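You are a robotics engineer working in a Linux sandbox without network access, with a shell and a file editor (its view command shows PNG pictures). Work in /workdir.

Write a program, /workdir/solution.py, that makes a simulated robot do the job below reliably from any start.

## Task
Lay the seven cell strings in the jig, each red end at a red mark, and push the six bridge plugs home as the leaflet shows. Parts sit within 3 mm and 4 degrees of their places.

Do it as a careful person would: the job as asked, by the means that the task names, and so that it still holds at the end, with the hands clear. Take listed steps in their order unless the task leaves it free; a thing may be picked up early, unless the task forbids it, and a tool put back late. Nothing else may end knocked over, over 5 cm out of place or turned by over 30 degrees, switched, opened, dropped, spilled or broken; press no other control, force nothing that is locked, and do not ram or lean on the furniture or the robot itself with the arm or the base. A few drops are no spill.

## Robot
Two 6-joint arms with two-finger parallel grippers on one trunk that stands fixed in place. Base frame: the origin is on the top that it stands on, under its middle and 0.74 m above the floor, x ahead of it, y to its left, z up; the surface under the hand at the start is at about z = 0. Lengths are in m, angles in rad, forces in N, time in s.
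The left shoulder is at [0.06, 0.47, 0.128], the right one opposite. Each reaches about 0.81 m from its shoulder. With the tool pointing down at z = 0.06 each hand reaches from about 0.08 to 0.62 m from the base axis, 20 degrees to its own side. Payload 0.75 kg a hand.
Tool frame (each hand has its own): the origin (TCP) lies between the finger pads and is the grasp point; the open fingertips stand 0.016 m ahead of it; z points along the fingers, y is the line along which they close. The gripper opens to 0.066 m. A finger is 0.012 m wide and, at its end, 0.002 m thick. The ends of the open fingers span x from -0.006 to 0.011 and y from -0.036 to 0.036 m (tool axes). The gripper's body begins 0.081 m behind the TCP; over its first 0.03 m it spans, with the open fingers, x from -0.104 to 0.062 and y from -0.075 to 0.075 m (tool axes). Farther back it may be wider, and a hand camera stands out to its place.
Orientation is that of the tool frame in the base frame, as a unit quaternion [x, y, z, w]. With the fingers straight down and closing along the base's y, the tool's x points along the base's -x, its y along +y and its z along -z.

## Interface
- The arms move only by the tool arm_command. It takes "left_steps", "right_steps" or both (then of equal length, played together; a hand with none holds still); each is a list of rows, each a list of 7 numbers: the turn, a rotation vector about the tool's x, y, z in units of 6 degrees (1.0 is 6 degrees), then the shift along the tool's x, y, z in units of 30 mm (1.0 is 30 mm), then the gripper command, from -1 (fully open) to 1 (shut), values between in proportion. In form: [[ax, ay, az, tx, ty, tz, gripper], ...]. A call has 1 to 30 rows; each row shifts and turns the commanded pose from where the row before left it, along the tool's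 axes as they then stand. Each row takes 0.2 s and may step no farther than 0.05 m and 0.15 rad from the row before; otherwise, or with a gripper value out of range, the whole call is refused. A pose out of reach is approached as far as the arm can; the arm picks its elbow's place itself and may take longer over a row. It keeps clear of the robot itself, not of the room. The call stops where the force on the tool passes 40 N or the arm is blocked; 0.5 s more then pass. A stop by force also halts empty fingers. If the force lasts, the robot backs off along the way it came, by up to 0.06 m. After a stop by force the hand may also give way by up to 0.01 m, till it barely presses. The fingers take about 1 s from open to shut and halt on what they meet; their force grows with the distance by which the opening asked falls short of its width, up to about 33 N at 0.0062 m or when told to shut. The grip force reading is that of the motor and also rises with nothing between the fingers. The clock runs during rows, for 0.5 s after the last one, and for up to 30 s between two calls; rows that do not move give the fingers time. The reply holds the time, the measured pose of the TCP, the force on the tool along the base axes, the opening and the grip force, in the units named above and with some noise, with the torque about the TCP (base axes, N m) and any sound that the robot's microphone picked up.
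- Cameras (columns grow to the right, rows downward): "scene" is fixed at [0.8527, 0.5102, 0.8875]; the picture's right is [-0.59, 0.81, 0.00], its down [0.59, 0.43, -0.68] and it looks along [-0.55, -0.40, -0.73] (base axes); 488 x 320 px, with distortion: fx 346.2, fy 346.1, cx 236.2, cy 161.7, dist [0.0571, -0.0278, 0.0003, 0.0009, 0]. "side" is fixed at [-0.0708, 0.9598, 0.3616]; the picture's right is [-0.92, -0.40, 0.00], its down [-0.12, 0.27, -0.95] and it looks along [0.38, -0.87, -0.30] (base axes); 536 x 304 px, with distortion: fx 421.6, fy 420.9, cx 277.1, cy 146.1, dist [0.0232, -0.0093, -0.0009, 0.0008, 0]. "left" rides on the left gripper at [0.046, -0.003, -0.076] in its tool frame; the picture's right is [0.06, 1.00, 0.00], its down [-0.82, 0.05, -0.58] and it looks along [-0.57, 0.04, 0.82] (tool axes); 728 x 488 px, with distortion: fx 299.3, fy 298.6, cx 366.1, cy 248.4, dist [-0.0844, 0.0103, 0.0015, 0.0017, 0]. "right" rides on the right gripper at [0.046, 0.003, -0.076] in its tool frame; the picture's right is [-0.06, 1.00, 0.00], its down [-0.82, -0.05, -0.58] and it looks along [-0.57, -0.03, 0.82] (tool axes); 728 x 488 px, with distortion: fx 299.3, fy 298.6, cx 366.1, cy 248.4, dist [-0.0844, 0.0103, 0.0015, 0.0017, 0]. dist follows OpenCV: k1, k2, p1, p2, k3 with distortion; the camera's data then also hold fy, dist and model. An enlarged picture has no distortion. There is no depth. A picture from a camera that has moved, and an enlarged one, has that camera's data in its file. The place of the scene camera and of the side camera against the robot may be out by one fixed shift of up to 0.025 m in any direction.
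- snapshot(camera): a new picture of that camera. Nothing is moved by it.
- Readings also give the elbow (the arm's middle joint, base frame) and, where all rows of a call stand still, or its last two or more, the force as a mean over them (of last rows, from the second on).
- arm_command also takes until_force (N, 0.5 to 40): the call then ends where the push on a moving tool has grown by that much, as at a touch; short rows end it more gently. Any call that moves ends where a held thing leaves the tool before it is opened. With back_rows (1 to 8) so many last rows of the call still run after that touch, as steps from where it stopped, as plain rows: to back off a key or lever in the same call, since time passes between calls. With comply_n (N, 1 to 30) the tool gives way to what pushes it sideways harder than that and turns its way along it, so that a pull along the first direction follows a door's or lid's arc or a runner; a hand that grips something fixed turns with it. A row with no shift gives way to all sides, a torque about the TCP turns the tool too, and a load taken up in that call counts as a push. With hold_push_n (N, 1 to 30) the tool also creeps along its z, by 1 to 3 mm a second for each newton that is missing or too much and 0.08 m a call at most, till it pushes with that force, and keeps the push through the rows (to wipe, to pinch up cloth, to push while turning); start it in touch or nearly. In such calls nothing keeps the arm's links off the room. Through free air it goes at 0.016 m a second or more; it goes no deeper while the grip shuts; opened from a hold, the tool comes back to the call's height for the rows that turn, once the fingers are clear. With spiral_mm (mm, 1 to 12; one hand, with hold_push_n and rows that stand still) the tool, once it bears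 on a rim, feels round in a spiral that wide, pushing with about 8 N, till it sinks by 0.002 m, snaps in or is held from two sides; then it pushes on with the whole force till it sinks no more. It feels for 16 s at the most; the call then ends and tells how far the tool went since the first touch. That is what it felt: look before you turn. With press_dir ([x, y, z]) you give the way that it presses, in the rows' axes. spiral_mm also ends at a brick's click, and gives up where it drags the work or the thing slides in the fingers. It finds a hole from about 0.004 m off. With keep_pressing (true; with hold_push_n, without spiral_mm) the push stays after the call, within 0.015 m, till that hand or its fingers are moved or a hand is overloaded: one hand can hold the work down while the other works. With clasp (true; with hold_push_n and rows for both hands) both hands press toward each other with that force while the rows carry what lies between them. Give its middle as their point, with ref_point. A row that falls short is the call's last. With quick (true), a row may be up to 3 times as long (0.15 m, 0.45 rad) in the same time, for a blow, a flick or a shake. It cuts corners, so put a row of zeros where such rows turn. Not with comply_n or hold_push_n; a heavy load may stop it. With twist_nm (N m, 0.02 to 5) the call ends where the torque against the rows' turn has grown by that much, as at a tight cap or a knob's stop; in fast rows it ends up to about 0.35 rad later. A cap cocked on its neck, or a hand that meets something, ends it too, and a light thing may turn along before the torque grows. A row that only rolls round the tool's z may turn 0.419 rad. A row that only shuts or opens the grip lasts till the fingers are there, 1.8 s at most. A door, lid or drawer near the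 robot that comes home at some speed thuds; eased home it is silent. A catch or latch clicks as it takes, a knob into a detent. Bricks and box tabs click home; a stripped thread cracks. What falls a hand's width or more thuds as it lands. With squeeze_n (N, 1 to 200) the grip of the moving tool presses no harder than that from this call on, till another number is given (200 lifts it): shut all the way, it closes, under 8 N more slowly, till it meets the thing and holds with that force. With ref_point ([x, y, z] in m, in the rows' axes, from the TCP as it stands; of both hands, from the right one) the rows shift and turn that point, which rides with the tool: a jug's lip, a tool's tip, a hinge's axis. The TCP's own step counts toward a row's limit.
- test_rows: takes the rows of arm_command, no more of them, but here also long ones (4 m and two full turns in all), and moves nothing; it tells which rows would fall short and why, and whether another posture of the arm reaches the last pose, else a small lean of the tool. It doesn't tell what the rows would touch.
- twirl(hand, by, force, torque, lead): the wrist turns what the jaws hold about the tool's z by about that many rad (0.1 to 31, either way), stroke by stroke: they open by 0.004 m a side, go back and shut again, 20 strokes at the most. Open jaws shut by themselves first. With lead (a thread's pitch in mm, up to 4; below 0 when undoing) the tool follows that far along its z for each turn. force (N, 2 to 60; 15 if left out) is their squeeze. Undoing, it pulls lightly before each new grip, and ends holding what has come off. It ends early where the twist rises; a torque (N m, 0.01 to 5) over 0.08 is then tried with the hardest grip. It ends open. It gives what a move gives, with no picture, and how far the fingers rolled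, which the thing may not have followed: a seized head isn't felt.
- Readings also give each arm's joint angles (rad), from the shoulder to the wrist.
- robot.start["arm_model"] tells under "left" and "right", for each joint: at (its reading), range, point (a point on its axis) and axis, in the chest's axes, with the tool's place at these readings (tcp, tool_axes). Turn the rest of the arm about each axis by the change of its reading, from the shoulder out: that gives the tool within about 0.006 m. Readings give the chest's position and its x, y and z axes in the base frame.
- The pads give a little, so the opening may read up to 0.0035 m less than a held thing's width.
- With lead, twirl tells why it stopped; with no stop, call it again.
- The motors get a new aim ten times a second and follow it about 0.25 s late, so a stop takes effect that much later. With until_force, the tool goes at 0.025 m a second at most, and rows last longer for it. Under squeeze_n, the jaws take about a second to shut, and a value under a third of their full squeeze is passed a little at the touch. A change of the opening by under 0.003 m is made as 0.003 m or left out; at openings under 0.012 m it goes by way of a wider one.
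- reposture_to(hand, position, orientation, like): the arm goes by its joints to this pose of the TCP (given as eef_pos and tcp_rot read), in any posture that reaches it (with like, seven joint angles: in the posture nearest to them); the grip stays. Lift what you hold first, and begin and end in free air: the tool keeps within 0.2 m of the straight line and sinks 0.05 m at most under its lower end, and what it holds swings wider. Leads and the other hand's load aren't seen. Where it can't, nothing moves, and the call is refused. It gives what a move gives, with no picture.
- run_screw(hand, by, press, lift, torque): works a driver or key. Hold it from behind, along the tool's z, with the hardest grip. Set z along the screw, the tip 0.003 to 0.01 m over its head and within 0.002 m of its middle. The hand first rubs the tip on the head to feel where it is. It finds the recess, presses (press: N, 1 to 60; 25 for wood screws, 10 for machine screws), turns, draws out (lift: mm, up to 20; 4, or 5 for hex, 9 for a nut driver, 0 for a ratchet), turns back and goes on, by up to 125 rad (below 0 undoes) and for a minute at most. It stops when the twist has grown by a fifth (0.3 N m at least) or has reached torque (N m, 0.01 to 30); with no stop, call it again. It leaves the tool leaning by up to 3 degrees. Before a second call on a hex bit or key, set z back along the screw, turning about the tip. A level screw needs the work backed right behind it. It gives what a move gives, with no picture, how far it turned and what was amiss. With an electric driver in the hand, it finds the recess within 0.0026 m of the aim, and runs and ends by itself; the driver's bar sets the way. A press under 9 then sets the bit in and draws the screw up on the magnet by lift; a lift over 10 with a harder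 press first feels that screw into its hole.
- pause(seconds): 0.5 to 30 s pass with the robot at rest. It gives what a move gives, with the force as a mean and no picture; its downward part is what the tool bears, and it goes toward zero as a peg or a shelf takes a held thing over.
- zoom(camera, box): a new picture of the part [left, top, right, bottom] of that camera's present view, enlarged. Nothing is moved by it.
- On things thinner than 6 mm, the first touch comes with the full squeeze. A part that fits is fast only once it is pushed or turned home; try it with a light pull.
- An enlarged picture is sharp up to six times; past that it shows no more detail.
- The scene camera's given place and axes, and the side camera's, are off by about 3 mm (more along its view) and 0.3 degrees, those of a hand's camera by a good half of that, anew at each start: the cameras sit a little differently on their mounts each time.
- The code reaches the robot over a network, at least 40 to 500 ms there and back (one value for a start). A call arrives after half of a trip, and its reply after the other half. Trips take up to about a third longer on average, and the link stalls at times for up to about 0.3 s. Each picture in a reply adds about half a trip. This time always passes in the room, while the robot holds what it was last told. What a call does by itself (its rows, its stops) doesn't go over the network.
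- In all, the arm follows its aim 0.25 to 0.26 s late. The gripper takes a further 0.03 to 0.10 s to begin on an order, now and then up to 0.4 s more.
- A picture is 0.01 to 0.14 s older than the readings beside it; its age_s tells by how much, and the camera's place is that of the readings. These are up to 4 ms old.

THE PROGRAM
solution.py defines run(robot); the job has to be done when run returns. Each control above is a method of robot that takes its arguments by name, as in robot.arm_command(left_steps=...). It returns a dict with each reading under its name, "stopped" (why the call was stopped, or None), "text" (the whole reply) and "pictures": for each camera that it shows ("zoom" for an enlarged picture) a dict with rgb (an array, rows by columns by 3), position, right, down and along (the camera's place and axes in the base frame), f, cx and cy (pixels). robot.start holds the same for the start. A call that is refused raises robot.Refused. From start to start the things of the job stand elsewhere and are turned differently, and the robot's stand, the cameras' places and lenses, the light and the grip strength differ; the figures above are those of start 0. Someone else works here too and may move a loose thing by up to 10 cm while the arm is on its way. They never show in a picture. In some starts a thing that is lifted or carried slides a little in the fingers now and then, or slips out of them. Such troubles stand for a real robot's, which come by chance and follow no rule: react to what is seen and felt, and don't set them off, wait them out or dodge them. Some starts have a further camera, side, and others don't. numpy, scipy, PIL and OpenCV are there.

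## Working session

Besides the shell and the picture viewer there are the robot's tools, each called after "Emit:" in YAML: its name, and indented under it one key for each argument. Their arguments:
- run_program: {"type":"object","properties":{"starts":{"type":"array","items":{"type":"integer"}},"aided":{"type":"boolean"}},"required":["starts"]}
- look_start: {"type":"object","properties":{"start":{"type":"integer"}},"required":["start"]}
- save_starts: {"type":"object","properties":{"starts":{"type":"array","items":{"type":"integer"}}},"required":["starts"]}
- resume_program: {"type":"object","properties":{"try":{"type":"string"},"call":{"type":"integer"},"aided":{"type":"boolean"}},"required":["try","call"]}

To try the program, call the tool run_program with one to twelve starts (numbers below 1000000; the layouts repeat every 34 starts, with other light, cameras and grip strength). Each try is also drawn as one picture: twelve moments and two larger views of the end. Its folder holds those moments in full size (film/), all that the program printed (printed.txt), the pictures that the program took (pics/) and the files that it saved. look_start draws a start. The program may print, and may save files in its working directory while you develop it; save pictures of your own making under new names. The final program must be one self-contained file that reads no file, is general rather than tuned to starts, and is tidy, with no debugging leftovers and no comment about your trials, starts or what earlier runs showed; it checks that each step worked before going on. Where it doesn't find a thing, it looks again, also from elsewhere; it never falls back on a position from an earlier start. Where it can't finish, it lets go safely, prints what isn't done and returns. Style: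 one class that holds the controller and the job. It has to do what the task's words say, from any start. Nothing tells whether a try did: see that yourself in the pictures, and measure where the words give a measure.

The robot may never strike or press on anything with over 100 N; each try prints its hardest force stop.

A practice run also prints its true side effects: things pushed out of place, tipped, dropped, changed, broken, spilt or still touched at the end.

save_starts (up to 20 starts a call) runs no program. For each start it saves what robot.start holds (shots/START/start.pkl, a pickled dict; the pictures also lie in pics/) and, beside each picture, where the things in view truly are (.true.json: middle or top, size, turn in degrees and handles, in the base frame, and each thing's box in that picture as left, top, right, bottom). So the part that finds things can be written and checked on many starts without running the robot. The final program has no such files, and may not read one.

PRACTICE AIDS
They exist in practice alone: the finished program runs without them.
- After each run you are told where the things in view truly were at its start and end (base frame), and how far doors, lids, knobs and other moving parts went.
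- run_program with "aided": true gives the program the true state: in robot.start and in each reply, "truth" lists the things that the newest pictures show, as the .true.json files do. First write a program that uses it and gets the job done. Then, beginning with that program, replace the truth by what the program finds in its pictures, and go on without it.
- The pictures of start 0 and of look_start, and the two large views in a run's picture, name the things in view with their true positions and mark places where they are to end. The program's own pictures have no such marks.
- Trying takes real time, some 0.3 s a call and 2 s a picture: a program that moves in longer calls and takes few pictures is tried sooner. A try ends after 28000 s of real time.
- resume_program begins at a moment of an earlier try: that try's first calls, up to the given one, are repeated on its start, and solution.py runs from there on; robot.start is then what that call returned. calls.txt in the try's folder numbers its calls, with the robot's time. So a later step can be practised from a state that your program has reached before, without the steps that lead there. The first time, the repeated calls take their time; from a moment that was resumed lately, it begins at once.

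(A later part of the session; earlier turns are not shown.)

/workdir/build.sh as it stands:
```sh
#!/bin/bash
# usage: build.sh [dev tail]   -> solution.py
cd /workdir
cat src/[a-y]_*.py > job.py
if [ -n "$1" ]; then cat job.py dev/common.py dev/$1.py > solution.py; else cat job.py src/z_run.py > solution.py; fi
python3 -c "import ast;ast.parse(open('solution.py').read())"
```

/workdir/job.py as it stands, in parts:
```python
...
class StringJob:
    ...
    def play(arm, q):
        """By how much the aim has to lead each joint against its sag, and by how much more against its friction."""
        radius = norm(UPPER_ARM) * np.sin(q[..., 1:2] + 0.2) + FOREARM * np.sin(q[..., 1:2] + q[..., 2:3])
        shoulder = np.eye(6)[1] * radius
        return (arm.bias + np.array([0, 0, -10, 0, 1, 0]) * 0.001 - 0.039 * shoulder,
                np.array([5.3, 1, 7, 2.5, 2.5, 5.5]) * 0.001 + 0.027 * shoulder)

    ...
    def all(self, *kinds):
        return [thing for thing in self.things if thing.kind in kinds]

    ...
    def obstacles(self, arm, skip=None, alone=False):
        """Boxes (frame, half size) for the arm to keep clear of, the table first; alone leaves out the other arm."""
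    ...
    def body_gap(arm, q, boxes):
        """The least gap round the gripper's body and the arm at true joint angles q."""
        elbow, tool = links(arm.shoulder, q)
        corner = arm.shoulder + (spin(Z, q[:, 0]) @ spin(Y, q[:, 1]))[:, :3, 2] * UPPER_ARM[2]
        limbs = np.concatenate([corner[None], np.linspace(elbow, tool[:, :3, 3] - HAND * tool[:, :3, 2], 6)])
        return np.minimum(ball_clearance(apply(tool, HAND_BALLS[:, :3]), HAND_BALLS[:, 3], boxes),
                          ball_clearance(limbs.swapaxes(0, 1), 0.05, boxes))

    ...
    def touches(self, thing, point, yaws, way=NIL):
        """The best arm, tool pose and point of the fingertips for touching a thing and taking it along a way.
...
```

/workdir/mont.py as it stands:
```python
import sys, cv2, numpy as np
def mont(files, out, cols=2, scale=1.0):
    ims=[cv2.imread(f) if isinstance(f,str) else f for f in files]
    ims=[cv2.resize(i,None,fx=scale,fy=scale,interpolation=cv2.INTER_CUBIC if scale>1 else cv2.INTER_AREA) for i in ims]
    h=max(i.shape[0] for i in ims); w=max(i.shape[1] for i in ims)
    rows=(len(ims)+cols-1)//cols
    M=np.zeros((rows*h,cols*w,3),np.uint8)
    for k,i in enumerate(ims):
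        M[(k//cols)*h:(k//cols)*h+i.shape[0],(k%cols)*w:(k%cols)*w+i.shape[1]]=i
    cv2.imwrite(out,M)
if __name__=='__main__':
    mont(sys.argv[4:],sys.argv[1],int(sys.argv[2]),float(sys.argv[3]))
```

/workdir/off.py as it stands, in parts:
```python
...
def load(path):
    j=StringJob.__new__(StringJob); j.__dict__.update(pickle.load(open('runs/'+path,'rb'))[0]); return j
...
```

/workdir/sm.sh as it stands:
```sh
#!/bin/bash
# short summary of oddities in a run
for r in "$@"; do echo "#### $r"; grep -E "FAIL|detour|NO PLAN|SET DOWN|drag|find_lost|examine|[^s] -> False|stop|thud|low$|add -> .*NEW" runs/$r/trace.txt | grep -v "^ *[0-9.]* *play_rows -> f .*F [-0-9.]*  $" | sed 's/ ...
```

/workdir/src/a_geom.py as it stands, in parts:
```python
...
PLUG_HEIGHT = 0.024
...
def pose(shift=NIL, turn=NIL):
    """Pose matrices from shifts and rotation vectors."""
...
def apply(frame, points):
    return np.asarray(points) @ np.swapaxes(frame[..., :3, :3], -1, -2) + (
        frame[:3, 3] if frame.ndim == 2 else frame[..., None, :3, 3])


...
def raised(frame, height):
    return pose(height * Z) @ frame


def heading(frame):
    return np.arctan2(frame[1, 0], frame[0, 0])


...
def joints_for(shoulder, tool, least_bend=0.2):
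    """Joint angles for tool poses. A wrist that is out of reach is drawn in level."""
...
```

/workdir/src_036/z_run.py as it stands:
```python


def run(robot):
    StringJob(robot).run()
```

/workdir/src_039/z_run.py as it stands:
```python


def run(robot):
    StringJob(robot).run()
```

Emit:
run_program:
  starts: [41,42,43,44,45,46,47,48,49,50,51,52]

```text
start 41: the program ran to its end; ended at 1445 s after 757 calls; force stops 0; side effects: none; picture: runs/041_start41/film.png
truly, at the start (base frame, m): short cell string middle [0.494, 0.496, 0.011], turned -93.0 degrees; short cell string middle [0.319, 0.382, 0.011], turned -101.0 degrees; short cell string middle [0.337, 0.296, 0.011], turned 95.0 degrees; short cell string middle [0.355, 0.223, 0.011], turned -89.0 degrees; short cell string middle [0.276, -0.203, 0.011], turned 85.0 degrees; short cell string middle [0.225, -0.291, 0.011], turned -95.0 degrees; short cell string middle [0.357, -0.433, 0.011], turned 19.0 degrees; bridge plug middle [0.466, -0.233, 0.027], turned -89.0 degrees; bridge plug middle [0.627, -0.18, 0.006], turned 121.0 degrees; bridge plug middle [0.467, -0.295, 0.027], turned -89.0 degrees; bridge plug middle [0.624, -0.266, 0.006], turned 83.0 degrees; bridge plug middle [0.485, -0.441, 0.006], turned 107.0 degrees; bridge plug middle [0.573, -0.403, 0.006], turned -159.0 degrees; bridge plug holder middle [0.489, -0.295, 0.011], turned -89.0 degrees; leaflet middle [0.612, 0.15, 0.133], turned -84.0 degrees
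truly, at the end (base frame, m): short cell string middle [0.36, 0.002, 0.029], turned -90.0 degrees; short cell string middle [0.361, 0.136, 0.029], turned 90.0 degrees; short cell string middle [0.36, 0.046, 0.029], turned 90.0 degrees; short cell string middle [0.36, 0.092, 0.029], turned -90.0 degrees; short cell string middle [0.36, -0.088, 0.029], turned -90.0 degrees; short cell string middle [0.36, -0.042, 0.029], turned 90.0 degrees; short cell string middle [0.359, -0.132, 0.029], turned 90.0 degrees; bridge plug middle [0.464, -0.066, 0.028], turned -90.0 degrees; bridge plug middle [0.256, 0.07, 0.028], turned 90.0 degrees; bridge plug middle [0.464, 0.024, 0.028], turned -90.0 degrees; bridge plug middle [0.256, -0.02, 0.028], turned -90.0 degrees; bridge plug middle [0.464, 0.115, 0.028], turned 90.0 degrees; bridge plug middle [0.256, -0.111, 0.028], turned -90.0 degrees; bridge plug holder middle [0.488, -0.295, 0.011], turned -88.0 degrees; leaflet middle [0.612, 0.15, 0.133], turned -84.0 degrees
All strings are laid and all plugs are home.
{'survey': 1, 'fill': 13, 'pick': 17, 'put': 17, 'inspect': 2, 'insert': 6, 'push_home': 6} 229 pics

start 42: the program ran to its end; ended at 1196 s after 741 calls; force stops 0; side effects: none; picture: runs/041_start42/film.png
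truly, at the start (base frame, m): short cell string middle [0.269, 0.443, 0.011], turned -120.0 degrees; short cell string middle [0.347, 0.333, 0.011], turned 87.0 degrees; short cell string middle [0.357, 0.242, 0.011], turned -84.0 degrees; short cell string middle [0.364, 0.17, 0.011], turned -93.0 degrees; short cell string middle [0.347, -0.271, 0.011], turned 88.0 degrees; short cell string middle [0.322, -0.353, 0.011], turned -85.0 degrees; short cell string middle [0.318, -0.526, 0.011], turned 169.0 degrees; bridge plug middle [0.512, -0.229, 0.006], turned -74.0 degrees; bridge plug middle [0.681, -0.257, 0.006], turned 164.0 degrees; bridge plug middle [0.478, -0.363, 0.027], turned -90.0 degrees; bridge plug middle [0.696, -0.344, 0.006], turned 94.0 degrees; bridge plug middle [0.421, -0.419, 0.006], turned 157.0 degrees; bridge plug middle [0.689, -0.44, 0.006], turned -26.0 degrees; leaflet middle [0.62, 0.025, 0.133], turned -87.0 degrees; bridge plug holder middle [0.5, -0.363, 0.011], turned -90.0 degrees
truly, at the end (base frame, m): short cell string middle [0.359, 0.042, 0.029], turned -90.0 degrees; short cell string middle [0.36, -0.003, 0.029], turned 90.0 degrees; short cell string middle [0.36, -0.048, 0.029], turned -90.0 degrees; short cell string middle [0.361, 0.086, 0.029], turned 90.0 degrees; short cell string middle [0.359, -0.093, 0.029], turned 90.0 degrees; short cell string middle [0.36, -0.182, 0.029], turned 90.0 degrees; short cell string middle [0.36, -0.139, 0.029], turned -90.0 degrees; bridge plug middle [0.256, 0.02, 0.028], turned 90.0 degrees; bridge plug middle [0.256, -0.071, 0.028], turned -90.0 degrees; bridge plug middle [0.464, -0.116, 0.028], turned -90.0 degrees; bridge plug middle [0.256, -0.161, 0.028],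 turned -90.0 degrees; bridge plug middle [0.464, 0.065, 0.028], turned 90.0 degrees; bridge plug middle [0.464, -0.025, 0.028], turned 90.0 degrees; bridge plug holder middle [0.499, -0.363, 0.011], turned -90.0 degrees
All strings are laid and all plugs are home.
{'survey': 2, 'fill': 13, 'pick': 18, 'put': 16, 'find_lost': 1, 'inspect': 2, 'insert': 6, 'push_home': 6, 'drag': 1} 234 pics

start 43: the program ran to its end; ended at 1255 s after 791 calls; force stops 0; side effects: none; picture: runs/041_start43/film.png
truly, at the start (base frame, m): short cell string middle [0.361, 0.441, 0.011], turned -123.0 degrees; short cell string middle [0.354, 0.324, 0.011], turned 92.0 degrees; short cell string middle [0.298, 0.244, 0.011], turned -81.0 degrees; short cell string middle [0.361, 0.172, 0.011], turned -89.0 degrees; short cell string middle [0.311, -0.261, 0.011], turned 89.0 degrees; short cell string middle [0.314, -0.387, 0.011], turned -91.0 degrees; short cell string middle [0.32, -0.496, 0.011], turned -114.0 degrees; bridge plug middle [0.408, -0.283, 0.006], turned 103.0 degrees; bridge plug middle [0.522, -0.301, 0.027], turned -90.0 degrees; bridge plug middle [0.478, -0.363, 0.027], turned -90.0 degrees; bridge plug middle [0.617, -0.343, 0.006], turned -37.0 degrees; bridge plug middle [0.452, -0.528, 0.006], turned 134.0 degrees; bridge plug middle [0.621, -0.461, 0.006], turned 132.0 degrees; bridge plug holder middle [0.5, -0.363, 0.011], turned -90.0 degrees; leaflet middle [0.629, 0.104, 0.133], turned -90.0 degrees
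truly, at the end (base frame, m): short cell string middle [0.359, 0.042, 0.029], turned -90.0 degrees; short cell string middle [0.36, -0.049, 0.029], turned -90.0 degrees; short cell string middle [0.361, -0.003, 0.029], turned 90.0 degrees; short cell string middle [0.359, 0.086, 0.029], turned 90.0 degrees; short cell string middle [0.36, -0.092, 0.029], turned 90.0 degrees; short cell string middle [0.36, -0.183, 0.029], turned 90.0 degrees; short cell string middle [0.359, -0.138, 0.029], turned -90.0 degrees; bridge plug middle [0.256, -0.071, 0.028], turned -90.0 degrees; bridge plug middle [0.464, -0.026, 0.028], turned -90.0 degrees; bridge plug middle [0.464, -0.115, 0.028], turned -90.0 degrees; bridge plug middle [0.256, -0.161, 0.028], turned 90.0 degrees; bridge plug middle [0.464, 0.064, 0.028], turned 90.0 degrees; bridge plug middle [0.256, 0.02, 0.028], turned -90.0 degrees; bridge plug holder middle [0.5, -0.363, 0.011], turned -90.0 degrees; leaflet middle [0.629, 0.104, 0.133], turned -90.0 degrees
All strings are laid and all plugs are home.
{'survey': 2, 'fill': 13, 'pick': 17, 'put': 18, 'find_lost': 1, 'inspect': 2, 'insert': 6, 'push_home': 6} 240 pics

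start 44: the program ran to its end; ended at 1428 s after 676 calls; force stops 0; side effects: none; picture: runs/041_start44/film.png
truly, at the start (base frame, m): short cell string middle [0.374, 0.498, 0.011], turned 45.0 degrees; short cell string middle [0.316, 0.373, 0.011], turned 96.0 degrees; short cell string middle [0.234, 0.289, 0.011], turned 92.0 degrees; short cell string middle [0.24, 0.218, 0.011], turned -99.0 degrees; short cell string middle [0.276, -0.218, 0.011], turned 89.0 degrees; short cell string middle [0.301, -0.297, 0.011], turned -89.0 degrees; short cell string middle [0.297, -0.463, 0.011], turned -31.0 degrees; bridge plug middle [0.516, -0.106, 0.006], turned 130.0 degrees; bridge plug middle [0.582, -0.173, 0.006], turned 118.0 degrees; bridge plug middle [0.428, -0.313, 0.027], turned -90.0 degrees; bridge plug middle [0.472, -0.313, 0.027], turned -90.0 degrees; bridge plug middle [0.509, -0.438, 0.006], turned 163.0 degrees; bridge plug middle [0.582, -0.28, 0.006], turned 84.0 degrees; bridge plug holder middle [0.45, -0.313, 0.011], turned -90.0 degrees; leaflet middle [0.567, 0.193, 0.133], turned -87.0 degrees
truly, at the end (base frame, m): short cell string middle [0.31, 0.002, 0.029], turned -90.0 degrees; short cell string middle [0.311, 0.136, 0.029], turned 90.0 degrees; short cell string middle [0.31, 0.092, 0.029], turned -90.0 degrees; short cell string middle [0.31, 0.047, 0.029], turned 90.0 degrees; short cell string middle [0.309, -0.043, 0.029], turned 90.0 degrees; short cell string middle [0.309, -0.133, 0.029], turned 90.0 degrees; short cell string middle [0.31, -0.088, 0.029], turned -90.0 degrees; bridge plug middle [0.206, -0.021, 0.028], turned -90.0 degrees; bridge plug middle [0.206, 0.07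, 0.028], turned -90.0 degrees; bridge plug middle [0.414, -0.066, 0.028], turned -90.0 degrees; bridge plug middle [0.414, 0.024, 0.028], turned -90.0 degrees; bridge plug middle [0.206, -0.111, 0.028], turned -90.0 degrees; bridge plug middle [0.414, 0.115, 0.028], turned 90.0 degrees; bridge plug holder middle [0.448, -0.315, 0.011], turned -90.0 degrees; leaflet middle [0.567, 0.193, 0.133], turned -87.0 degrees
All strings are laid and all plugs are home.
{'survey': 1, 'fill': 13, 'pick': 17, 'put': 17, 'inspect': 2, 'insert': 6, 'push_home': 6} 205 pics

start 45: the program ran to its end; ended at 1404 s after 799 calls; force stops 0; side effects: none; picture: runs/041_start45/film.png
truly, at the start (base frame, m): short cell string middle [0.381, 0.487, 0.011], turned -55.0 degrees; short cell string middle [0.305, 0.38, 0.011], turned -92.0 degrees; short cell string middle [0.328, 0.303, 0.011], turned 85.0 degrees; short cell string middle [0.335, 0.23, 0.011], turned -95.0 degrees; short cell string middle [0.247, -0.229, 0.011], turned 91.0 degrees; short cell string middle [0.293, -0.29, 0.011], turned -89.0 degrees; short cell string middle [0.313, -0.454, 0.011], turned -149.0 degrees; bridge plug middle [0.431, -0.186, 0.006], turned 114.0 degrees; bridge plug middle [0.536, -0.203, 0.006], turned 168.0 degrees; bridge plug middle [0.428, -0.313, 0.027], turned -90.0 degrees; bridge plug middle [0.595, -0.177, 0.006], turned -1.0 degrees; bridge plug middle [0.423, -0.445, 0.006], turned -93.0 degrees; bridge plug middle [0.59, -0.3, 0.006], turned 66.0 degrees; leaflet middle [0.575, 0.095, 0.133], turned -93.0 degrees; bridge plug holder middle [0.45, -0.313, 0.011], turned -90.0 degrees
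truly, at the end (base frame, m): short cell string middle [0.309, 0.001, 0.029], turned -90.0 degrees; short cell string middle [0.309, 0.047, 0.029], turned 90.0 degrees; short cell string middle [0.309, 0.136, 0.029], turned 90.0 degrees; short cell string middle [0.31, 0.092, 0.029], turned -90.0 degrees; short cell string middle [0.31, -0.088, 0.029], turned -90.0 degrees; short cell string middle [0.31, -0.134, 0.029], turned 90.0 degrees; short cell string middle [0.309, -0.043, 0.029], turned 90.0 degrees; bridge plug middle [0.206, 0.07, 0.028], turned -90.0 degrees; bridge plug middle [0.414, 0.115, 0.028], turned 90.0 degrees; bridge plug middle [0.414, -0.066, 0.028], turned -90.0 degrees; bridge plug middle [0.414, 0.024, 0.028], turned 90.0 degrees; bridge plug middle [0.206, -0.11, 0.028], turned -90.0 degrees; bridge plug middle [0.206, -0.021, 0.028], turned -90.0 degrees; bridge plug holder middle [0.449, -0.313, 0.011], turned -90.0 degrees; leaflet middle [0.575, 0.095, 0.133], turned -93.0 degrees
All strings are laid and all plugs are home.
{'survey': 1, 'fill': 13, 'pick': 18, 'put': 17, 'inspect': 2, 'insert': 6, 'push_home': 6, 'drag': 1} 251 pics

start 46: the program ran to its end; ended at 1221 s after 712 calls; force stops 0; side effects: none; picture: runs/041_start46/film.png
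truly, at the start (base frame, m): short cell string middle [0.212, 0.397, 0.011], turned 173.0 degrees; short cell string middle [0.404, 0.408, 0.011], turned 14.0 degrees; short cell string middle [0.382, 0.27, 0.011], turned 83.0 degrees; short cell string middle [0.331, 0.186, 0.011], turned -104.0 degrees; short cell string middle [0.285, -0.26, 0.011], turned 90.0 degrees; short cell string middle [0.336, -0.389, 0.011], turned -94.0 degrees; short cell string middle [0.285, -0.518, 0.011], turned 127.0 degrees; bridge plug middle [0.423, -0.256, 0.006], turned -81.0 degrees; bridge plug middle [0.66, -0.291, 0.006], turned 120.0 degrees; bridge plug middle [0.478, -0.363, 0.027], turned -90.0 degrees; bridge plug middle [0.522, -0.363, 0.027], turned -90.0 degrees; bridge plug middle [0.42, -0.489, 0.006], turned 23.0 degrees; bridge plug middle [0.511, -0.507, 0.006], turned -134.0 degrees; leaflet middle [0.63, 0.09, 0.133], turned -92.0 degrees; bridge plug holder middle [0.5, -0.363, 0.011], turned -90.0 degrees
truly, at the end (base frame, m): short cell string middle [0.36, 0.042, 0.029], turned -90.0 degrees; short cell string middle [0.361, -0.049, 0.029], turned -90.0 degrees; short cell string middle [0.359, -0.003, 0.029], turned 90.0 degrees; short cell string middle [0.359, 0.087, 0.029], turned 90.0 degrees; short cell string middle [0.36, -0.094, 0.029], turned 90.0 degrees; short cell string middle [0.359, -0.183, 0.029], turned 90.0 degrees; short cell string middle [0.36, -0.137, 0.029], turned -90.0 degrees; bridge plug middle [0.464, 0.064, 0.028], turned 90.0 degrees; bridge plug middle [0.256, 0.02, 0.028], turned -90.0 degrees; bridge plug middle [0.464, -0.116, 0.028], turned -90.0 degrees; bridge plug middle [0.464, -0.026, 0.028], turned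 -90.0 degrees; bridge plug middle [0.256, -0.071, 0.028], turned -90.0 degrees; bridge plug middle [0.256, -0.161, 0.028], turned 90.0 degrees; bridge plug holder middle [0.5, -0.363, 0.011], turned -90.0 degrees
All strings are laid and all plugs are home.
{'survey': 1, 'fill': 13, 'pick': 18, 'put': 19, 'inspect': 2, 'insert': 7, 'push_home': 6} 215 pics

start 47: the program ran to its end; ended at 1228 s after 715 calls; force stops 0; side effects: none; picture: runs/041_start47/film.png
truly, at the start (base frame, m): short cell string middle [0.244, 0.459, 0.011], turned -47.0 degrees; short cell string middle [0.299, 0.337, 0.011], turned 90.0 degrees; short cell string middle [0.377, 0.236, 0.011], turned 92.0 degrees; short cell string middle [0.35, 0.171, 0.011], turned -88.0 degrees; short cell string middle [0.291, -0.269, 0.011], turned 88.0 degrees; short cell string middle [0.351, -0.333, 0.011], turned -93.0 degrees; short cell string middle [0.273, -0.422, 0.011], turned -82.0 degrees; bridge plug middle [0.445, -0.256, 0.006], turned -172.0 degrees; bridge plug middle [0.552, -0.126, 0.006], turned -147.0 degrees; bridge plug middle [0.478, -0.363, 0.027], turned -90.0 degrees; bridge plug middle [0.522, -0.363, 0.027], turned -90.0 degrees; bridge plug middle [0.425, -0.486, 0.006], turned -33.0 degrees; bridge plug middle [0.637, -0.339, 0.006], turned 93.0 degrees; leaflet middle [0.612, 0.136, 0.133], turned -91.0 degrees; bridge plug holder middle [0.5, -0.363, 0.011], turned -90.0 degrees
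truly, at the end (base frame, m): short cell string middle [0.361, 0.041, 0.029], turned -90.0 degrees; short cell string middle [0.361, -0.048, 0.029], turned -90.0 degrees; short cell string middle [0.36, -0.003, 0.029], turned 90.0 degrees; short cell string middle [0.36, 0.088, 0.029], turned 90.0 degrees; short cell string middle [0.36, -0.094, 0.029], turned 90.0 degrees; short cell string middle [0.359, -0.182, 0.029], turned 90.0 degrees; short cell string middle [0.359, -0.138, 0.029], turned -90.0 degrees; bridge plug middle [0.256, -0.161, 0.028], turned 90.0 degrees; bridge plug middle [0.256, 0.02, 0.028], turned 90.0 degrees; bridge plug middle [0.464, -0.116, 0.028], turned -90.0 degrees; bridge plug middle [0.464, -0.026, 0.028], turned -90.0 degrees; bridge plug middle [0.464, 0.064, 0.028], turned 90.0 degrees; bridge plug middle [0.256, -0.071, 0.028], turned -90.0 degrees; bridge plug holder middle [0.499, -0.363, 0.011], turned -90.0 degrees; leaflet middle [0.612, 0.136, 0.133], turned -91.0 degrees
All strings are laid and all plugs are home.
{'survey': 1, 'fill': 13, 'pick': 17, 'put': 18, 'inspect': 2, 'insert': 6, 'push_home': 6, 'drag': 1} 211 pics

start 48: the program ran to its end; ended at 1198 s after 703 calls; force stops 0; side effects: none; picture: runs/041_start48/film.png
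truly, at the start (base frame, m): short cell string middle [0.442, 0.441, 0.011], turned -118.0 degrees; short cell string middle [0.457, 0.339, 0.011], turned 93.0 degrees; short cell string middle [0.327, 0.268, 0.011], turned 86.0 degrees; short cell string middle [0.388, 0.176, 0.011], turned -90.0 degrees; short cell string middle [0.302, -0.255, 0.011], turned 90.0 degrees; short cell string middle [0.328, -0.332, 0.011], turned -90.0 degrees; short cell string middle [0.237, -0.476, 0.011], turned -46.0 degrees; bridge plug middle [0.511, -0.24, 0.006], turned 33.0 degrees; bridge plug middle [0.589, -0.252, 0.006], turned 66.0 degrees; bridge plug middle [0.467, -0.386, 0.027], turned -93.0 degrees; bridge plug middle [0.683, -0.264, 0.006], turned 112.0 degrees; bridge plug middle [0.467, -0.496, 0.006], turned 55.0 degrees; bridge plug middle [0.669, -0.368, 0.006], turned -42.0 degrees; leaflet middle [0.617, 0.069, 0.133], turned -86.0 degrees; bridge plug holder middle [0.489, -0.387, 0.011], turned -93.0 degrees
truly, at the end (base frame, m): short cell string middle [0.359, 0.087, 0.029], turned 90.0 degrees; short cell string middle [0.36, 0.043, 0.029], turned -90.0 degrees; short cell string middle [0.36, -0.004, 0.029], turned 90.0 degrees; short cell string middle [0.36, -0.048, 0.029], turned -90.0 degrees; short cell string middle [0.36, -0.093, 0.029], turned 90.0 degrees; short cell string middle [0.359, -0.183, 0.029], turned 90.0 degrees; short cell string middle [0.359, -0.139, 0.029], turned -90.0 degrees; bridge plug middle [0.464, 0.065, 0.028], turned 90.0 degrees; bridge plug middle [0.256, -0.161, 0.028], turned -90.0 degrees; bridge plug middle [0.464, -0.116, 0.028], turned -90.0 degrees; bridge plug middle [0.256, -0.071, 0.028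], turned -90.0 degrees; bridge plug middle [0.256, 0.019, 0.028], turned 90.0 degrees; bridge plug middle [0.464, -0.025, 0.028], turned 90.0 degrees; bridge plug holder middle [0.488, -0.388, 0.011], turned -92.0 degrees
All strings are laid and all plugs are home.
{'survey': 1, 'fill': 13, 'pick': 16, 'put': 15, 'inspect': 2, 'insert': 6, 'push_home': 6, 'drag': 1} 215 pics

start 49: the program ran to its end; ended at 1115 s after 712 calls; force stops 0; side effects: none; picture: runs/041_start49/film.png
truly, at the start (base frame, m): short cell string middle [0.331, 0.432, 0.011], turned 86.0 degrees; short cell string middle [0.267, 0.319, 0.011], turned 102.0 degrees; short cell string middle [0.28, 0.242, 0.011], turned 92.0 degrees; short cell string middle [0.333, 0.164, 0.011], turned -87.0 degrees; short cell string middle [0.257, -0.26, 0.011], turned 92.0 degrees; short cell string middle [0.233, -0.342, 0.011], turned -78.0 degrees; short cell string middle [0.323, -0.562, 0.011], turned 99.0 degrees; bridge plug middle [0.428, -0.301, 0.027], turned -90.0 degrees; bridge plug middle [0.504, -0.208, 0.006], turned 5.0 degrees; bridge plug middle [0.353, -0.459, 0.006], turned -55.0 degrees; bridge plug middle [0.618, -0.253, 0.006], turned -136.0 degrees; bridge plug middle [0.377, -0.486, 0.006], turned -152.0 degrees; bridge plug middle [0.608, -0.332, 0.006], turned 161.0 degrees; bridge plug holder middle [0.45, -0.363, 0.011], turned -90.0 degrees; leaflet middle [0.582, 0.061, 0.133], turned -90.0 degrees
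truly, at the end (base frame, m): short cell string middle [0.309, 0.042, 0.029], turned -90.0 degrees; short cell string middle [0.311, -0.047, 0.029], turned -90.0 degrees; short cell string middle [0.31, -0.003, 0.029], turned 90.0 degrees; short cell string middle [0.31, 0.087, 0.029], turned 90.0 degrees; short cell string middle [0.31, -0.183, 0.029], turned 90.0 degrees; short cell string middle [0.31, -0.092, 0.029], turned 90.0 degrees; short cell string middle [0.309, -0.139, 0.029], turned -90.0 degrees; bridge plug middle [0.414, -0.116, 0.028], turned -90.0 degrees; bridge plug middle [0.414, -0.026, 0.028], turned 90.0 degrees; bridge plug middle [0.206, -0.161, 0.028], turned -90.0 degrees; bridge plug middle [0.206, 0.019, 0.028], turned -90.0 degrees; bridge plug middle [0.206, -0.071, 0.028], turned -90.0 degrees; bridge plug middle [0.414, 0.065, 0.028], turned 90.0 degrees; bridge plug holder middle [0.45, -0.363, 0.011], turned -90.0 degrees
All strings are laid and all plugs are home.
{'survey': 1, 'fill': 13, 'pick': 16, 'put': 16, 'inspect': 2, 'insert': 6, 'push_home': 6, 'drag': 2} 217 pics

start 50: the program ran to its end; ended at 1129 s after 689 calls; force stops 0; side effects: none; picture: runs/041_start50/film.png
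truly, at the start (base frame, m): short cell string middle [0.237, 0.42, 0.011], turned 118.0 degrees; short cell string middle [0.425, 0.406, 0.011], turned -175.0 degrees; short cell string middle [0.393, 0.272, 0.011], turned 99.0 degrees; short cell string middle [0.256, 0.175, 0.011], turned -88.0 degrees; short cell string middle [0.341, -0.267, 0.011], turned 94.0 degrees; short cell string middle [0.331, -0.339, 0.011], turned -92.0 degrees; short cell string middle [0.342, -0.47, 0.011], turned 34.0 degrees; bridge plug middle [0.544, -0.232, 0.006], turned 13.0 degrees; bridge plug middle [0.518, -0.313, 0.027], turned -87.0 degrees; bridge plug middle [0.433, -0.414, 0.006], turned 119.0 degrees; bridge plug middle [0.632, -0.297, 0.006], turned -50.0 degrees; bridge plug middle [0.481, -0.439, 0.027], turned -87.0 degrees; bridge plug middle [0.609, -0.433, 0.006], turned -18.0 degrees; bridge plug holder middle [0.499, -0.376, 0.011], turned -87.0 degrees; leaflet middle [0.625, 0.037, 0.133], turned -88.0 degrees
truly, at the end (base frame, m): short cell string middle [0.36, 0.041, 0.029], turned -90.0 degrees; short cell string middle [0.36, 0.086, 0.029], turned 90.0 degrees; short cell string middle [0.36, -0.004, 0.029], turned 90.0 degrees; short cell string middle [0.36, -0.048, 0.029], turned -90.0 degrees; short cell string middle [0.36, -0.092, 0.029], turned 90.0 degrees; short cell string middle [0.359, -0.183, 0.029], turned 90.0 degrees; short cell string middle [0.36, -0.138, 0.029], turned -90.0 degrees; bridge plug middle [0.464, 0.064, 0.028], turned 90.0 degrees; bridge plug middle [0.464, -0.025, 0.028], turned -90.0 degrees; bridge plug middle [0.256, 0.02, 0.028], turned -90.0 degrees; bridge plug middle [0.256, -0.161, 0.028], turned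 90.0 degrees; bridge plug middle [0.464, -0.116, 0.028], turned -90.0 degrees; bridge plug middle [0.256, -0.071, 0.028], turned 90.0 degrees; bridge plug holder middle [0.496, -0.378, 0.011], turned -87.0 degrees
All strings are laid and all plugs are home.
{'survey': 2, 'fill': 13, 'pick': 15, 'put': 14, 'find_lost': 1, 'inspect': 2, 'insert': 6, 'push_home': 7} 213 pics

start 51: the program ran to its end; ended at 1209 s after 648 calls; force stops 0; side effects: none; picture: runs/041_start51/film.png
truly, at the start (base frame, m): short cell string middle [0.253, 0.411, 0.011], turned -152.0 degrees; short cell string middle [0.443, 0.358, 0.011], turned 99.0 degrees; short cell string middle [0.263, 0.253, 0.011], turned 93.0 degrees; short cell string middle [0.298, 0.187, 0.011], turned -93.0 degrees; short cell string middle [0.333, -0.265, 0.011], turned 93.0 degrees; short cell string middle [0.315, -0.328, 0.011], turned -92.0 degrees; short cell string middle [0.325, -0.464, 0.011], turned -96.0 degrees; bridge plug middle [0.466, -0.321, 0.027], turned -89.0 degrees; bridge plug middle [0.501, -0.233, 0.006], turned 68.0 degrees; bridge plug middle [0.468, -0.383, 0.027], turned -89.0 degrees; bridge plug middle [0.614, -0.312, 0.006], turned -143.0 degrees; bridge plug middle [0.47, -0.445, 0.027], turned -89.0 degrees; bridge plug middle [0.684, -0.31, 0.006], turned -20.0 degrees; bridge plug holder middle [0.49, -0.382, 0.011], turned -89.0 degrees; leaflet middle [0.634, 0.08, 0.133], turned -90.0 degrees
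truly, at the end (base frame, m): short cell string middle [0.36, 0.042, 0.029], turned -90.0 degrees; short cell string middle [0.359, -0.003, 0.029], turned 90.0 degrees; short cell string middle [0.36, 0.087, 0.029], turned 90.0 degrees; short cell string middle [0.36, -0.049, 0.029], turned -90.0 degrees; short cell string middle [0.359, -0.094, 0.029], turned 90.0 degrees; short cell string middle [0.36, -0.183, 0.029], turned 90.0 degrees; short cell string middle [0.36, -0.138, 0.029], turned -90.0 degrees; bridge plug middle [0.256, -0.161, 0.028], turned -90.0 degrees; bridge plug middle [0.256, 0.02, 0.028], turned 90.0 degrees; bridge plug middle [0.464, -0.025, 0.028], turned -90.0 degrees; bridge plug middle [0.464, 0.064, 0.028], turned 90.0 degrees; bridge plug middle [0.464, -0.116, 0.028], turned -90.0 degrees; bridge plug middle [0.256, -0.071, 0.028], turned 90.0 degrees; bridge plug holder middle [0.49, -0.382, 0.011], turned -88.0 degrees
All strings are laid and all plugs are home.
{'survey': 2, 'fill': 13, 'pick': 15, 'put': 13, 'inspect': 2, 'insert': 6, 'push_home': 7, 'find_lost': 1} 211 pics

start 52: the program ran to its end; ended at 1152 s after 713 calls; force stops 0; side effects: none; picture: runs/041_start52/film.png
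truly, at the start (base frame, m): short cell string middle [0.39, 0.445, 0.011], turned 113.0 degrees; short cell string middle [0.444, 0.34, 0.011], turned 86.0 degrees; short cell string middle [0.304, 0.254, 0.011], turned 81.0 degrees; short cell string middle [0.409, 0.181, 0.011], turned -92.0 degrees; short cell string middle [0.3, -0.266, 0.011], turned 99.0 degrees; short cell string middle [0.343, -0.34, 0.011], turned -89.0 degrees; short cell string middle [0.333, -0.524, 0.011], turned 171.0 degrees; bridge plug middle [0.478, -0.301, 0.027], turned -90.0 degrees; bridge plug middle [0.627, -0.258, 0.006], turned 69.0 degrees; bridge plug middle [0.414, -0.402, 0.006], turned -47.0 degrees; bridge plug middle [0.608, -0.424, 0.006], turned -36.0 degrees; bridge plug middle [0.428, -0.514, 0.006], turned -161.0 degrees; bridge plug middle [0.609, -0.365, 0.006], turned 78.0 degrees; leaflet middle [0.618, 0.069, 0.133], turned -92.0 degrees; bridge plug holder middle [0.5, -0.363, 0.011], turned -90.0 degrees
truly, at the end (base frame, m): short cell string middle [0.361, -0.048, 0.029], turned -90.0 degrees; short cell string middle [0.36, -0.002, 0.029], turned 90.0 degrees; short cell string middle [0.361, 0.086, 0.029], turned 90.0 degrees; short cell string middle [0.361, 0.043, 0.029], turned -90.0 degrees; short cell string middle [0.359, -0.093, 0.029], turned 90.0 degrees; short cell string middle [0.359, -0.183, 0.029], turned 90.0 degrees; short cell string middle [0.359, -0.138, 0.029], turned -90.0 degrees; bridge plug middle [0.464, -0.116, 0.028], turned -90.0 degrees; bridge plug middle [0.256, 0.02, 0.028], turned -90.0 degrees; bridge plug middle [0.464, -0.025, 0.028], turned 90.0 degrees; bridge plug middle [0.256, -0.161, 0.028], turned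 90.0 degrees; bridge plug middle [0.464, 0.065, 0.028], turned 90.0 degrees; bridge plug middle [0.256, -0.071, 0.028], turned -90.0 degrees; bridge plug holder middle [0.5, -0.363, 0.011], turned -90.0 degrees
All strings are laid and all plugs are home.
{'survey': 1, 'fill': 13, 'pick': 16, 'put': 15, 'inspect': 2, 'insert': 6, 'push_home': 6} 224 pics
```

```bash
cd /workdir; cp -r src src_041; W=150 ./sm.sh 041_start{41..52} | grep -v "NO PLAN\| drag "
```

```text
#### 041_start41
 115.2 detour right [ 565.2 -468.2 231.6] [ 302.3 -478. 247.6] None inf 0.0 0.0
 149.6 detour right [ 300.6 -478.3 249.1] [ 434.8 -458.9 234.9] None 4.4 0.0 0.0
#### 041_start42
 197.0 pick -> False w 0.0339
 197.0 find_lost string[ 345.5 -275.8 0. ]
 928.4 pick -> False w 0.0458
#### 041_start43
 500.2 F [2.2, -2.9, 1.2] stopped in row 14 (left hand): the held thing left the tool; the commanded pose is now the measured one
 501.0 go -> FAILED left [292.4 248.9 92.9] [291.6 43.8 65.7]
 501.0 find_lost string[361.8 230.2 68.9]
#### 041_start44
#### 041_start45
1180.9 pick -> False w 0.0459
#### 041_start46
1108.5 pick -> False w 0.0458
#### 041_start47
 260.4 settle -> False off [-0.8 3.2 -2.7]
 260.4 lay -> False [-0.6 -3.7 6.7 -0.7 0.9 0.2]
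#### 041_start48
 779.5 pick -> False w 0.0458
#### 041_start49
 946.9 go -> FAILED right [ 615. -243. 60.7] [ 618.8 -244.5 64.2]
 946.9 detour right [208.9 -71.5 90.8] [ 618.8 -244.5 64.2] None 6.2 0.0 2.4
#### 041_start50
 293.2 pick -> False w 0.034
 293.2 find_lost string[423.4 403.9 0. ]
 718.3 go -> FAILED left [453.5 72.7 104.2] [458.9 61.6 91.9]
#### 041_start51
 663.8 pick -> False w 0.046
 831.4 go -> FAILED left [454.5 71.5 103.4] [458.4 60.3 90.2]
 983.3 measure -> FAIL bad1
 983.3 pick -> False w 0.046
 983.3 find_lost plug[ 676.8 -320.2 6.1]
#### 041_start52
 992.1 pick -> False w 0.0459
1011.1 detour right [ 629.3 -256.8 49.1] [ 638.3 -254.8 55.9] None 3.5 0.0 0.6
```

```bash
cd /workdir && grep -v "measure" runs/041_start50/trace.txt | awk '$1>695 && $1<760' | cut -c1-170; grep -v "measure" runs/041_start51/trace.txt | awk '$1>810 && $1<860' | cut -c1-170; awk '$2>709 && $2<722' runs/041_start50/calls.txt; grep -v "measure" runs/041_start47/trace.txt | awk '$1>235 && $1<290' | cut -c1-170
```

```text
 695.3     sight_pins -> [-0.5  0.4 -9. ] rot [-1.7 -1.8  0.3] jig wide 0.00 0 [ 1.3 -0.3  0.1]
 695.3    insert -> True
 701.7    sits -> False [-0.9 -1.   8.3 -1.2  0.4 -0.4]
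 701.7   push_home 
 718.3    go -> FAILED left [453.5  72.7 104.2] [458.9  61.6  91.9]
 718.3   push_home 
 733.0    press left lean 4.0
 734.5    play_rows -> f 3 tip [-1.1  1.2 -3.6] rot [ 0.5  0.2 -0.1] F 5.7  
 736.0    play_rows -> f 6 tip [-0.2  1.2 -4.9] rot [ 0.5  0.  -0.1] F 14.6  
 737.5    play_rows -> f 9 tip [-0.7  1.2 -5.7] rot [ 0.5  0.1 -0.1] F 13.6  
 739.0    play_rows -> f 12 tip [-1.   1.3 -9.7] rot [ 0.7  0.4 -0.2] F 17.6 SNAP 
 743.5    sits -> True [-0.6  0.2  1.4  0.4 -0.1  0.1]
 743.5  fill == bridge plug 4
 743.5   pick right [ 635.9 -296.9    6.2] > [ 254.8 -162.5   32.6] lean -50 cost 0.78 bridge plug 4
 813.2    sits -> False [-0.9 -0.3  7.5  1.9  0.3  0.1]
 813.2   push_home 
 831.4    go -> FAILED left [454.5  71.5 103.4] [458.4  60.3  90.2]
 831.4   push_home 
 856.6    press left lean 4.7
 858.4    play_rows -> f 3 tip [-1.6  0.4 -5.8] rot [0.1 0.5 0.1] F 3.3  
413 709.2 s arm_command
414 710.3 s arm_command
415 717.4 s arm_command
416 718.3 s reposture_to
 240.2    settle -> True off [-1.7  1.3 -1.3]
 245.8   pick -> True w 0.0169
 245.8   put left [378.1 235.8  35.4] > [361.   -3.1  19.1] lean 0 cost 0.26 the string of lane 5
 260.4     settle -> False off [-0.8  3.2 -2.7]
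 260.4    lay -> False [-0.6 -3.7  6.7 -0.7  0.9  0.2]
 262.5   put left [360.2   1.2  50.1] > [361.   -3.1  19.1] lean 0 cost 0.97 the string of lane 5
 275.2    lay -> True [ 0.9 -0.   3.6 -0.1  1.4 -0.3]
 280.9    sits -> True [ 0.3 -0.1 -0.5  0.1  0.1 -0.3]
 280.9  fill == the string of lane 7
 280.9   pick left [352.2 172.9   0. ] > [361.1  86.9  19.1] lean -0 cost 0.17 the string of lane 7
```

```bash
cd /workdir && cat > t_a.py <<'E'
from off import *
np.set_printoptions(precision=3)
for run in ('041_start50','041_start51'):
    j=load(run+'/state.pkl'); a=j.left; j.failures=[]
    g=j.goals[9]; t=[t for t in j.things if t.goal and t.goal.name==g.name][0]
    top=apply(j.jig.pose@g.place,(PLUG_HEIGHT+.008)*Z)
    arm,tool,c=j.touches(t,top,heading(j.jig.pose)+np.array([0,np.pi]))
    goal=raised(tool,.02); q=joints_for(arm.shoulder,goal)
    print(arm.name,goal[:3,3],goal[:3,2],goal[:3,0],'q',q,'read',q-arm.offset,'gap',j.body_gap(arm,q[None],j.obstacles(arm,alone=True)), 'leaf',j.all('leaflet')[0].pose[:3,3], 'play',j.play(arm,q-arm.offset))
    G=pickle.load(open(f'runs/{run}/glides.pkl','rb')); t0=718 if run[-1]=='0' else 831
    for g in [g for g in G if g['t']>t0][:3]: print(' ',g['t'],g['q0'],g['aim0'],g['q1'],g['goal'])
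E
python3 t_a.py; ls runs/041_start50/film | head -20
```

```text
left [0.46  0.062 0.092] [-0.  0. -1.] [ 1.    -0.002 -0.   ] q [-0.795  0.9    0.591 -0.     1.65   2.348] read [-0.803  0.909  0.585  0.032  1.66   2.3  ] gap [0.03] leaf [0.533 0.036 0.   ] play (array([-0.   , -0.023, -0.01 , -0.   ,  0.001,  0.   ]), array([0.005, 0.016, 0.007, 0.003, 0.003, 0.005]))
  729.4 [-0.805  0.891  0.616  0.081  1.604 -0.846] [-0.809  0.857  0.618  0.082  1.593 -0.846] [-0.808  0.883  0.688  0.079  1.534 -0.846] [-0.808  0.885  0.686  0.082  1.535 -0.848]
  731.3 [-0.808  0.883  0.688  0.079  1.534 -0.846] [-0.814  0.846  0.682  0.082  1.533 -0.846] [-0.808  0.882  0.696  0.078  1.524 -0.846] [-0.808  0.883  0.698  0.079  1.524 -0.846]
  739.9 [-0.809  0.891  0.711  0.082  1.513 -0.845] [-0.809  0.87   0.7    0.082  1.514 -0.844] [-0.809  0.901  0.627  0.081  1.596 -0.838] [-0.809  0.893  0.627  0.082  1.595 -0.841]
left [0.459 0.061 0.091] [-0.  0. -1.] [ 1.    -0.004 -0.   ] q [-0.797  0.901  0.592 -0.     1.648  2.349] read [-0.77   0.885  0.604 -0.056  1.65   2.397] gap [0.03] leaf [0.541 0.085 0.   ] play (array([ 0.   , -0.023, -0.009,  0.   ,  0.001,  0.   ]), array([0.005, 0.016, 0.007, 0.003, 0.003, 0.005]))
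  844.0 [-0.775  0.863  0.657 -0.006  1.585 -0.753] [-0.776  0.836  0.634 -0.006  1.583 -0.75 ] [-0.778  0.853  0.73  -0.008  1.51  -0.753] [-0.776  0.855  0.73  -0.006  1.506 -0.753]
  846.1 [-0.778  0.853  0.73  -0.008  1.51  -0.753] [-0.782  0.816  0.727 -0.006  1.505 -0.75 ] [-0.777  0.859  0.738 -0.007  1.497 -0.753] [-0.776  0.855  0.73  -0.006  1.506 -0.753]
  847.9 [-0.777  0.859  0.738 -0.007  1.497 -0.753] [-0.771  0.85   0.727 -0.006  1.502 -0.75 ] [-0.774  0.854  0.729 -0.007  1.513 -0.752] [-0.776  0.855  0.73  -0.006  1.506 -0.753]
00_0s.png
01_40s.png
02_89s.png
03_134s.png
04_192s.png
05_272s.png
06_378s.png
07_527s.png
08_725s.png
09_849s.png
10_1004s.png
11_1129s.png
```

```bash
cd /workdir && cat > solution.py <<'E'
def run(robot):
    print(robot.start['text'])
    for c in ('scene','left','right'):
        robot.snapshot(camera=c)
    print(robot.pause(seconds=2)['text'])
E
```

```text
(no output)
```

Emit:
resume_program:
  try: "041_start50"
  call: 415

```text
start 50: the program ran to its end; ended at 721 s after 4 calls; force stops 0; side effects: none; picture: runs/042_start50/film.png
truly, at the start (base frame, m): short cell string middle [0.237, 0.42, 0.011], turned 118.0 degrees; short cell string middle [0.425, 0.406, 0.011], turned -175.0 degrees; short cell string middle [0.393, 0.272, 0.011], turned 99.0 degrees; short cell string middle [0.256, 0.175, 0.011], turned -88.0 degrees; short cell string middle [0.341, -0.267, 0.011], turned 94.0 degrees; short cell string middle [0.331, -0.339, 0.011], turned -92.0 degrees; short cell string middle [0.342, -0.47, 0.011], turned 34.0 degrees; bridge plug middle [0.544, -0.232, 0.006], turned 13.0 degrees; bridge plug middle [0.518, -0.313, 0.027], turned -87.0 degrees; bridge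 plug middle [0.433, -0.414, 0.006], turned 119.0 degrees; bridge plug middle [0.632, -0.297, 0.006], turned -50.0 degrees; bridge plug middle [0.481, -0.439, 0.027], turned -87.0 degrees; bridge plug middle [0.609, -0.433, 0.006], turned -18.0 degrees; bridge plug holder middle [0.499, -0.376, 0.011], turned -87.0 degrees; leaflet middle [0.625, 0.037, 0.133], turned -88.0 degrees
truly, at the end (base frame, m): short cell string middle [0.36, 0.041, 0.029], turned -90.0 degrees; short cell string middle [0.36, 0.086, 0.029], turned 90.0 degrees; short cell string middle [0.36, -0.004, 0.029], turned 90.0 degrees; short cell string middle [0.36, -0.048, 0.029], turned -90.0 degrees; short cell string middle [0.36, -0.092, 0.029], turned 90.0 degrees; short cell string middle [0.359, -0.183, 0.029], turned 90.0 degrees; short cell string middle [0.36, -0.138, 0.029], turned -90.0 degrees; bridge plug middle [0.464, 0.064, 0.033], turned 90.0 degrees; bridge plug middle [0.464, -0.025, 0.028], turned -90.0 degrees; bridge plug middle [0.433, -0.414, 0.006], turned 118.0 degrees; bridge plug middle [0.632, -0.297, 0.006], turned -50.0 degrees; bridge plug middle [0.464, -0.116, 0.028], turned -90.0 degrees; bridge plug middle [0.609, -0.433, 0.006], turned -18.0 degrees; leaflet middle [0.625, 0.037, 0.133], turned -88.0 degrees; bridge plug holder middle [0.495, -0.378, 0.011], turned -87.0 degrees
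time: 717.4
left_eef_pos: [0.4538, 0.0755, 0.1056]
left_tcp_rot: [0.998, 0.062, 0.008, -0.019]
left_force: [-14.2, 13.8, -3.7]
left_ft_torque: [-0.01, -0.05, 0.11]
left_grip_width: 0.0461
left_grip_force: 0.1
left_joint angles: [0.799, 0.829, 0.0, 0.679, -0.038, 1.649, -2.22]
left_elbow: [0.242, 0.282, 0.2872]
right_eef_pos: [0.3338, -0.4305, 0.1911]
right_tcp_rot: [0.011, 1.0, -0.002, 0.011]
right_force: [3.9, 1.9, 0.7]
right_ft_torque: [-0.02, -0.06, 0.06]
right_grip_width: 0.0461
right_grip_force: 0.0
right_joint angles: [0.148, -0.278, 0.0, 1.99, -0.007, 1.408, 0.171]
right_elbow: [0.0349, -0.4738, 0.4329]
left joints allow a turn about the tool's z of: [0.698, -5.236]
chest position: [0.0002, 0.0001, 0.1279]
chest axes: [[1.0, 0.0, 0.0], [0.0, 1.0, 0.0], [0.0, 0.0, 1.0]]
time: 720.9
left_eef_pos: [0.4539, 0.0746, 0.1061]
left_tcp_rot: [0.998, 0.061, 0.008, -0.019]
left_force: [-11.9, 12.6, -3.9]
left_mean force: [-13.03, 13.57, -3.41]
left_ft_torque: [-0.07, -0.1, 0.13]
left_grip_width: 0.0461
left_grip_force: 0.1
left_joint angles: [0.799, 0.834, 0.0, 0.668, -0.038, 1.656, -2.222]
left_elbow: [0.243, 0.2818, 0.285]
right_eef_pos: [0.3336, -0.4306, 0.191]
right_tcp_rot: [0.011, 1.0, -0.002, 0.011]
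right_force: [4.1, 1.3, 0.7]
right_mean force: [4.15, 1.22, 0.58]
right_ft_torque: [-0.03, -0.09, 0.02]
right_grip_width: 0.0461
right_grip_force: 0.1
right_joint angles: [0.148, -0.278, 0.0, 1.99, -0.007, 1.408, 0.171]
right_elbow: [0.0349, -0.4738, 0.4329]
chest position: [0.0002, 0.0001, 0.1279]
chest axes: [[1.0, 0.0, 0.0], [0.0, 1.0, 0.0], [0.0, 0.0, 1.0]]
```

```bash
cd /workdir && ./build.sh trace; ls runs/042_start50/pics | tail; python3 mont.py v/m.png 2 1.0 $(ls runs/042_start50/pics/*.png | tail -3)
```

```text
464_scene.json
464_scene.png
465_left.json
465_left.png
466_right.json
466_right.png
```

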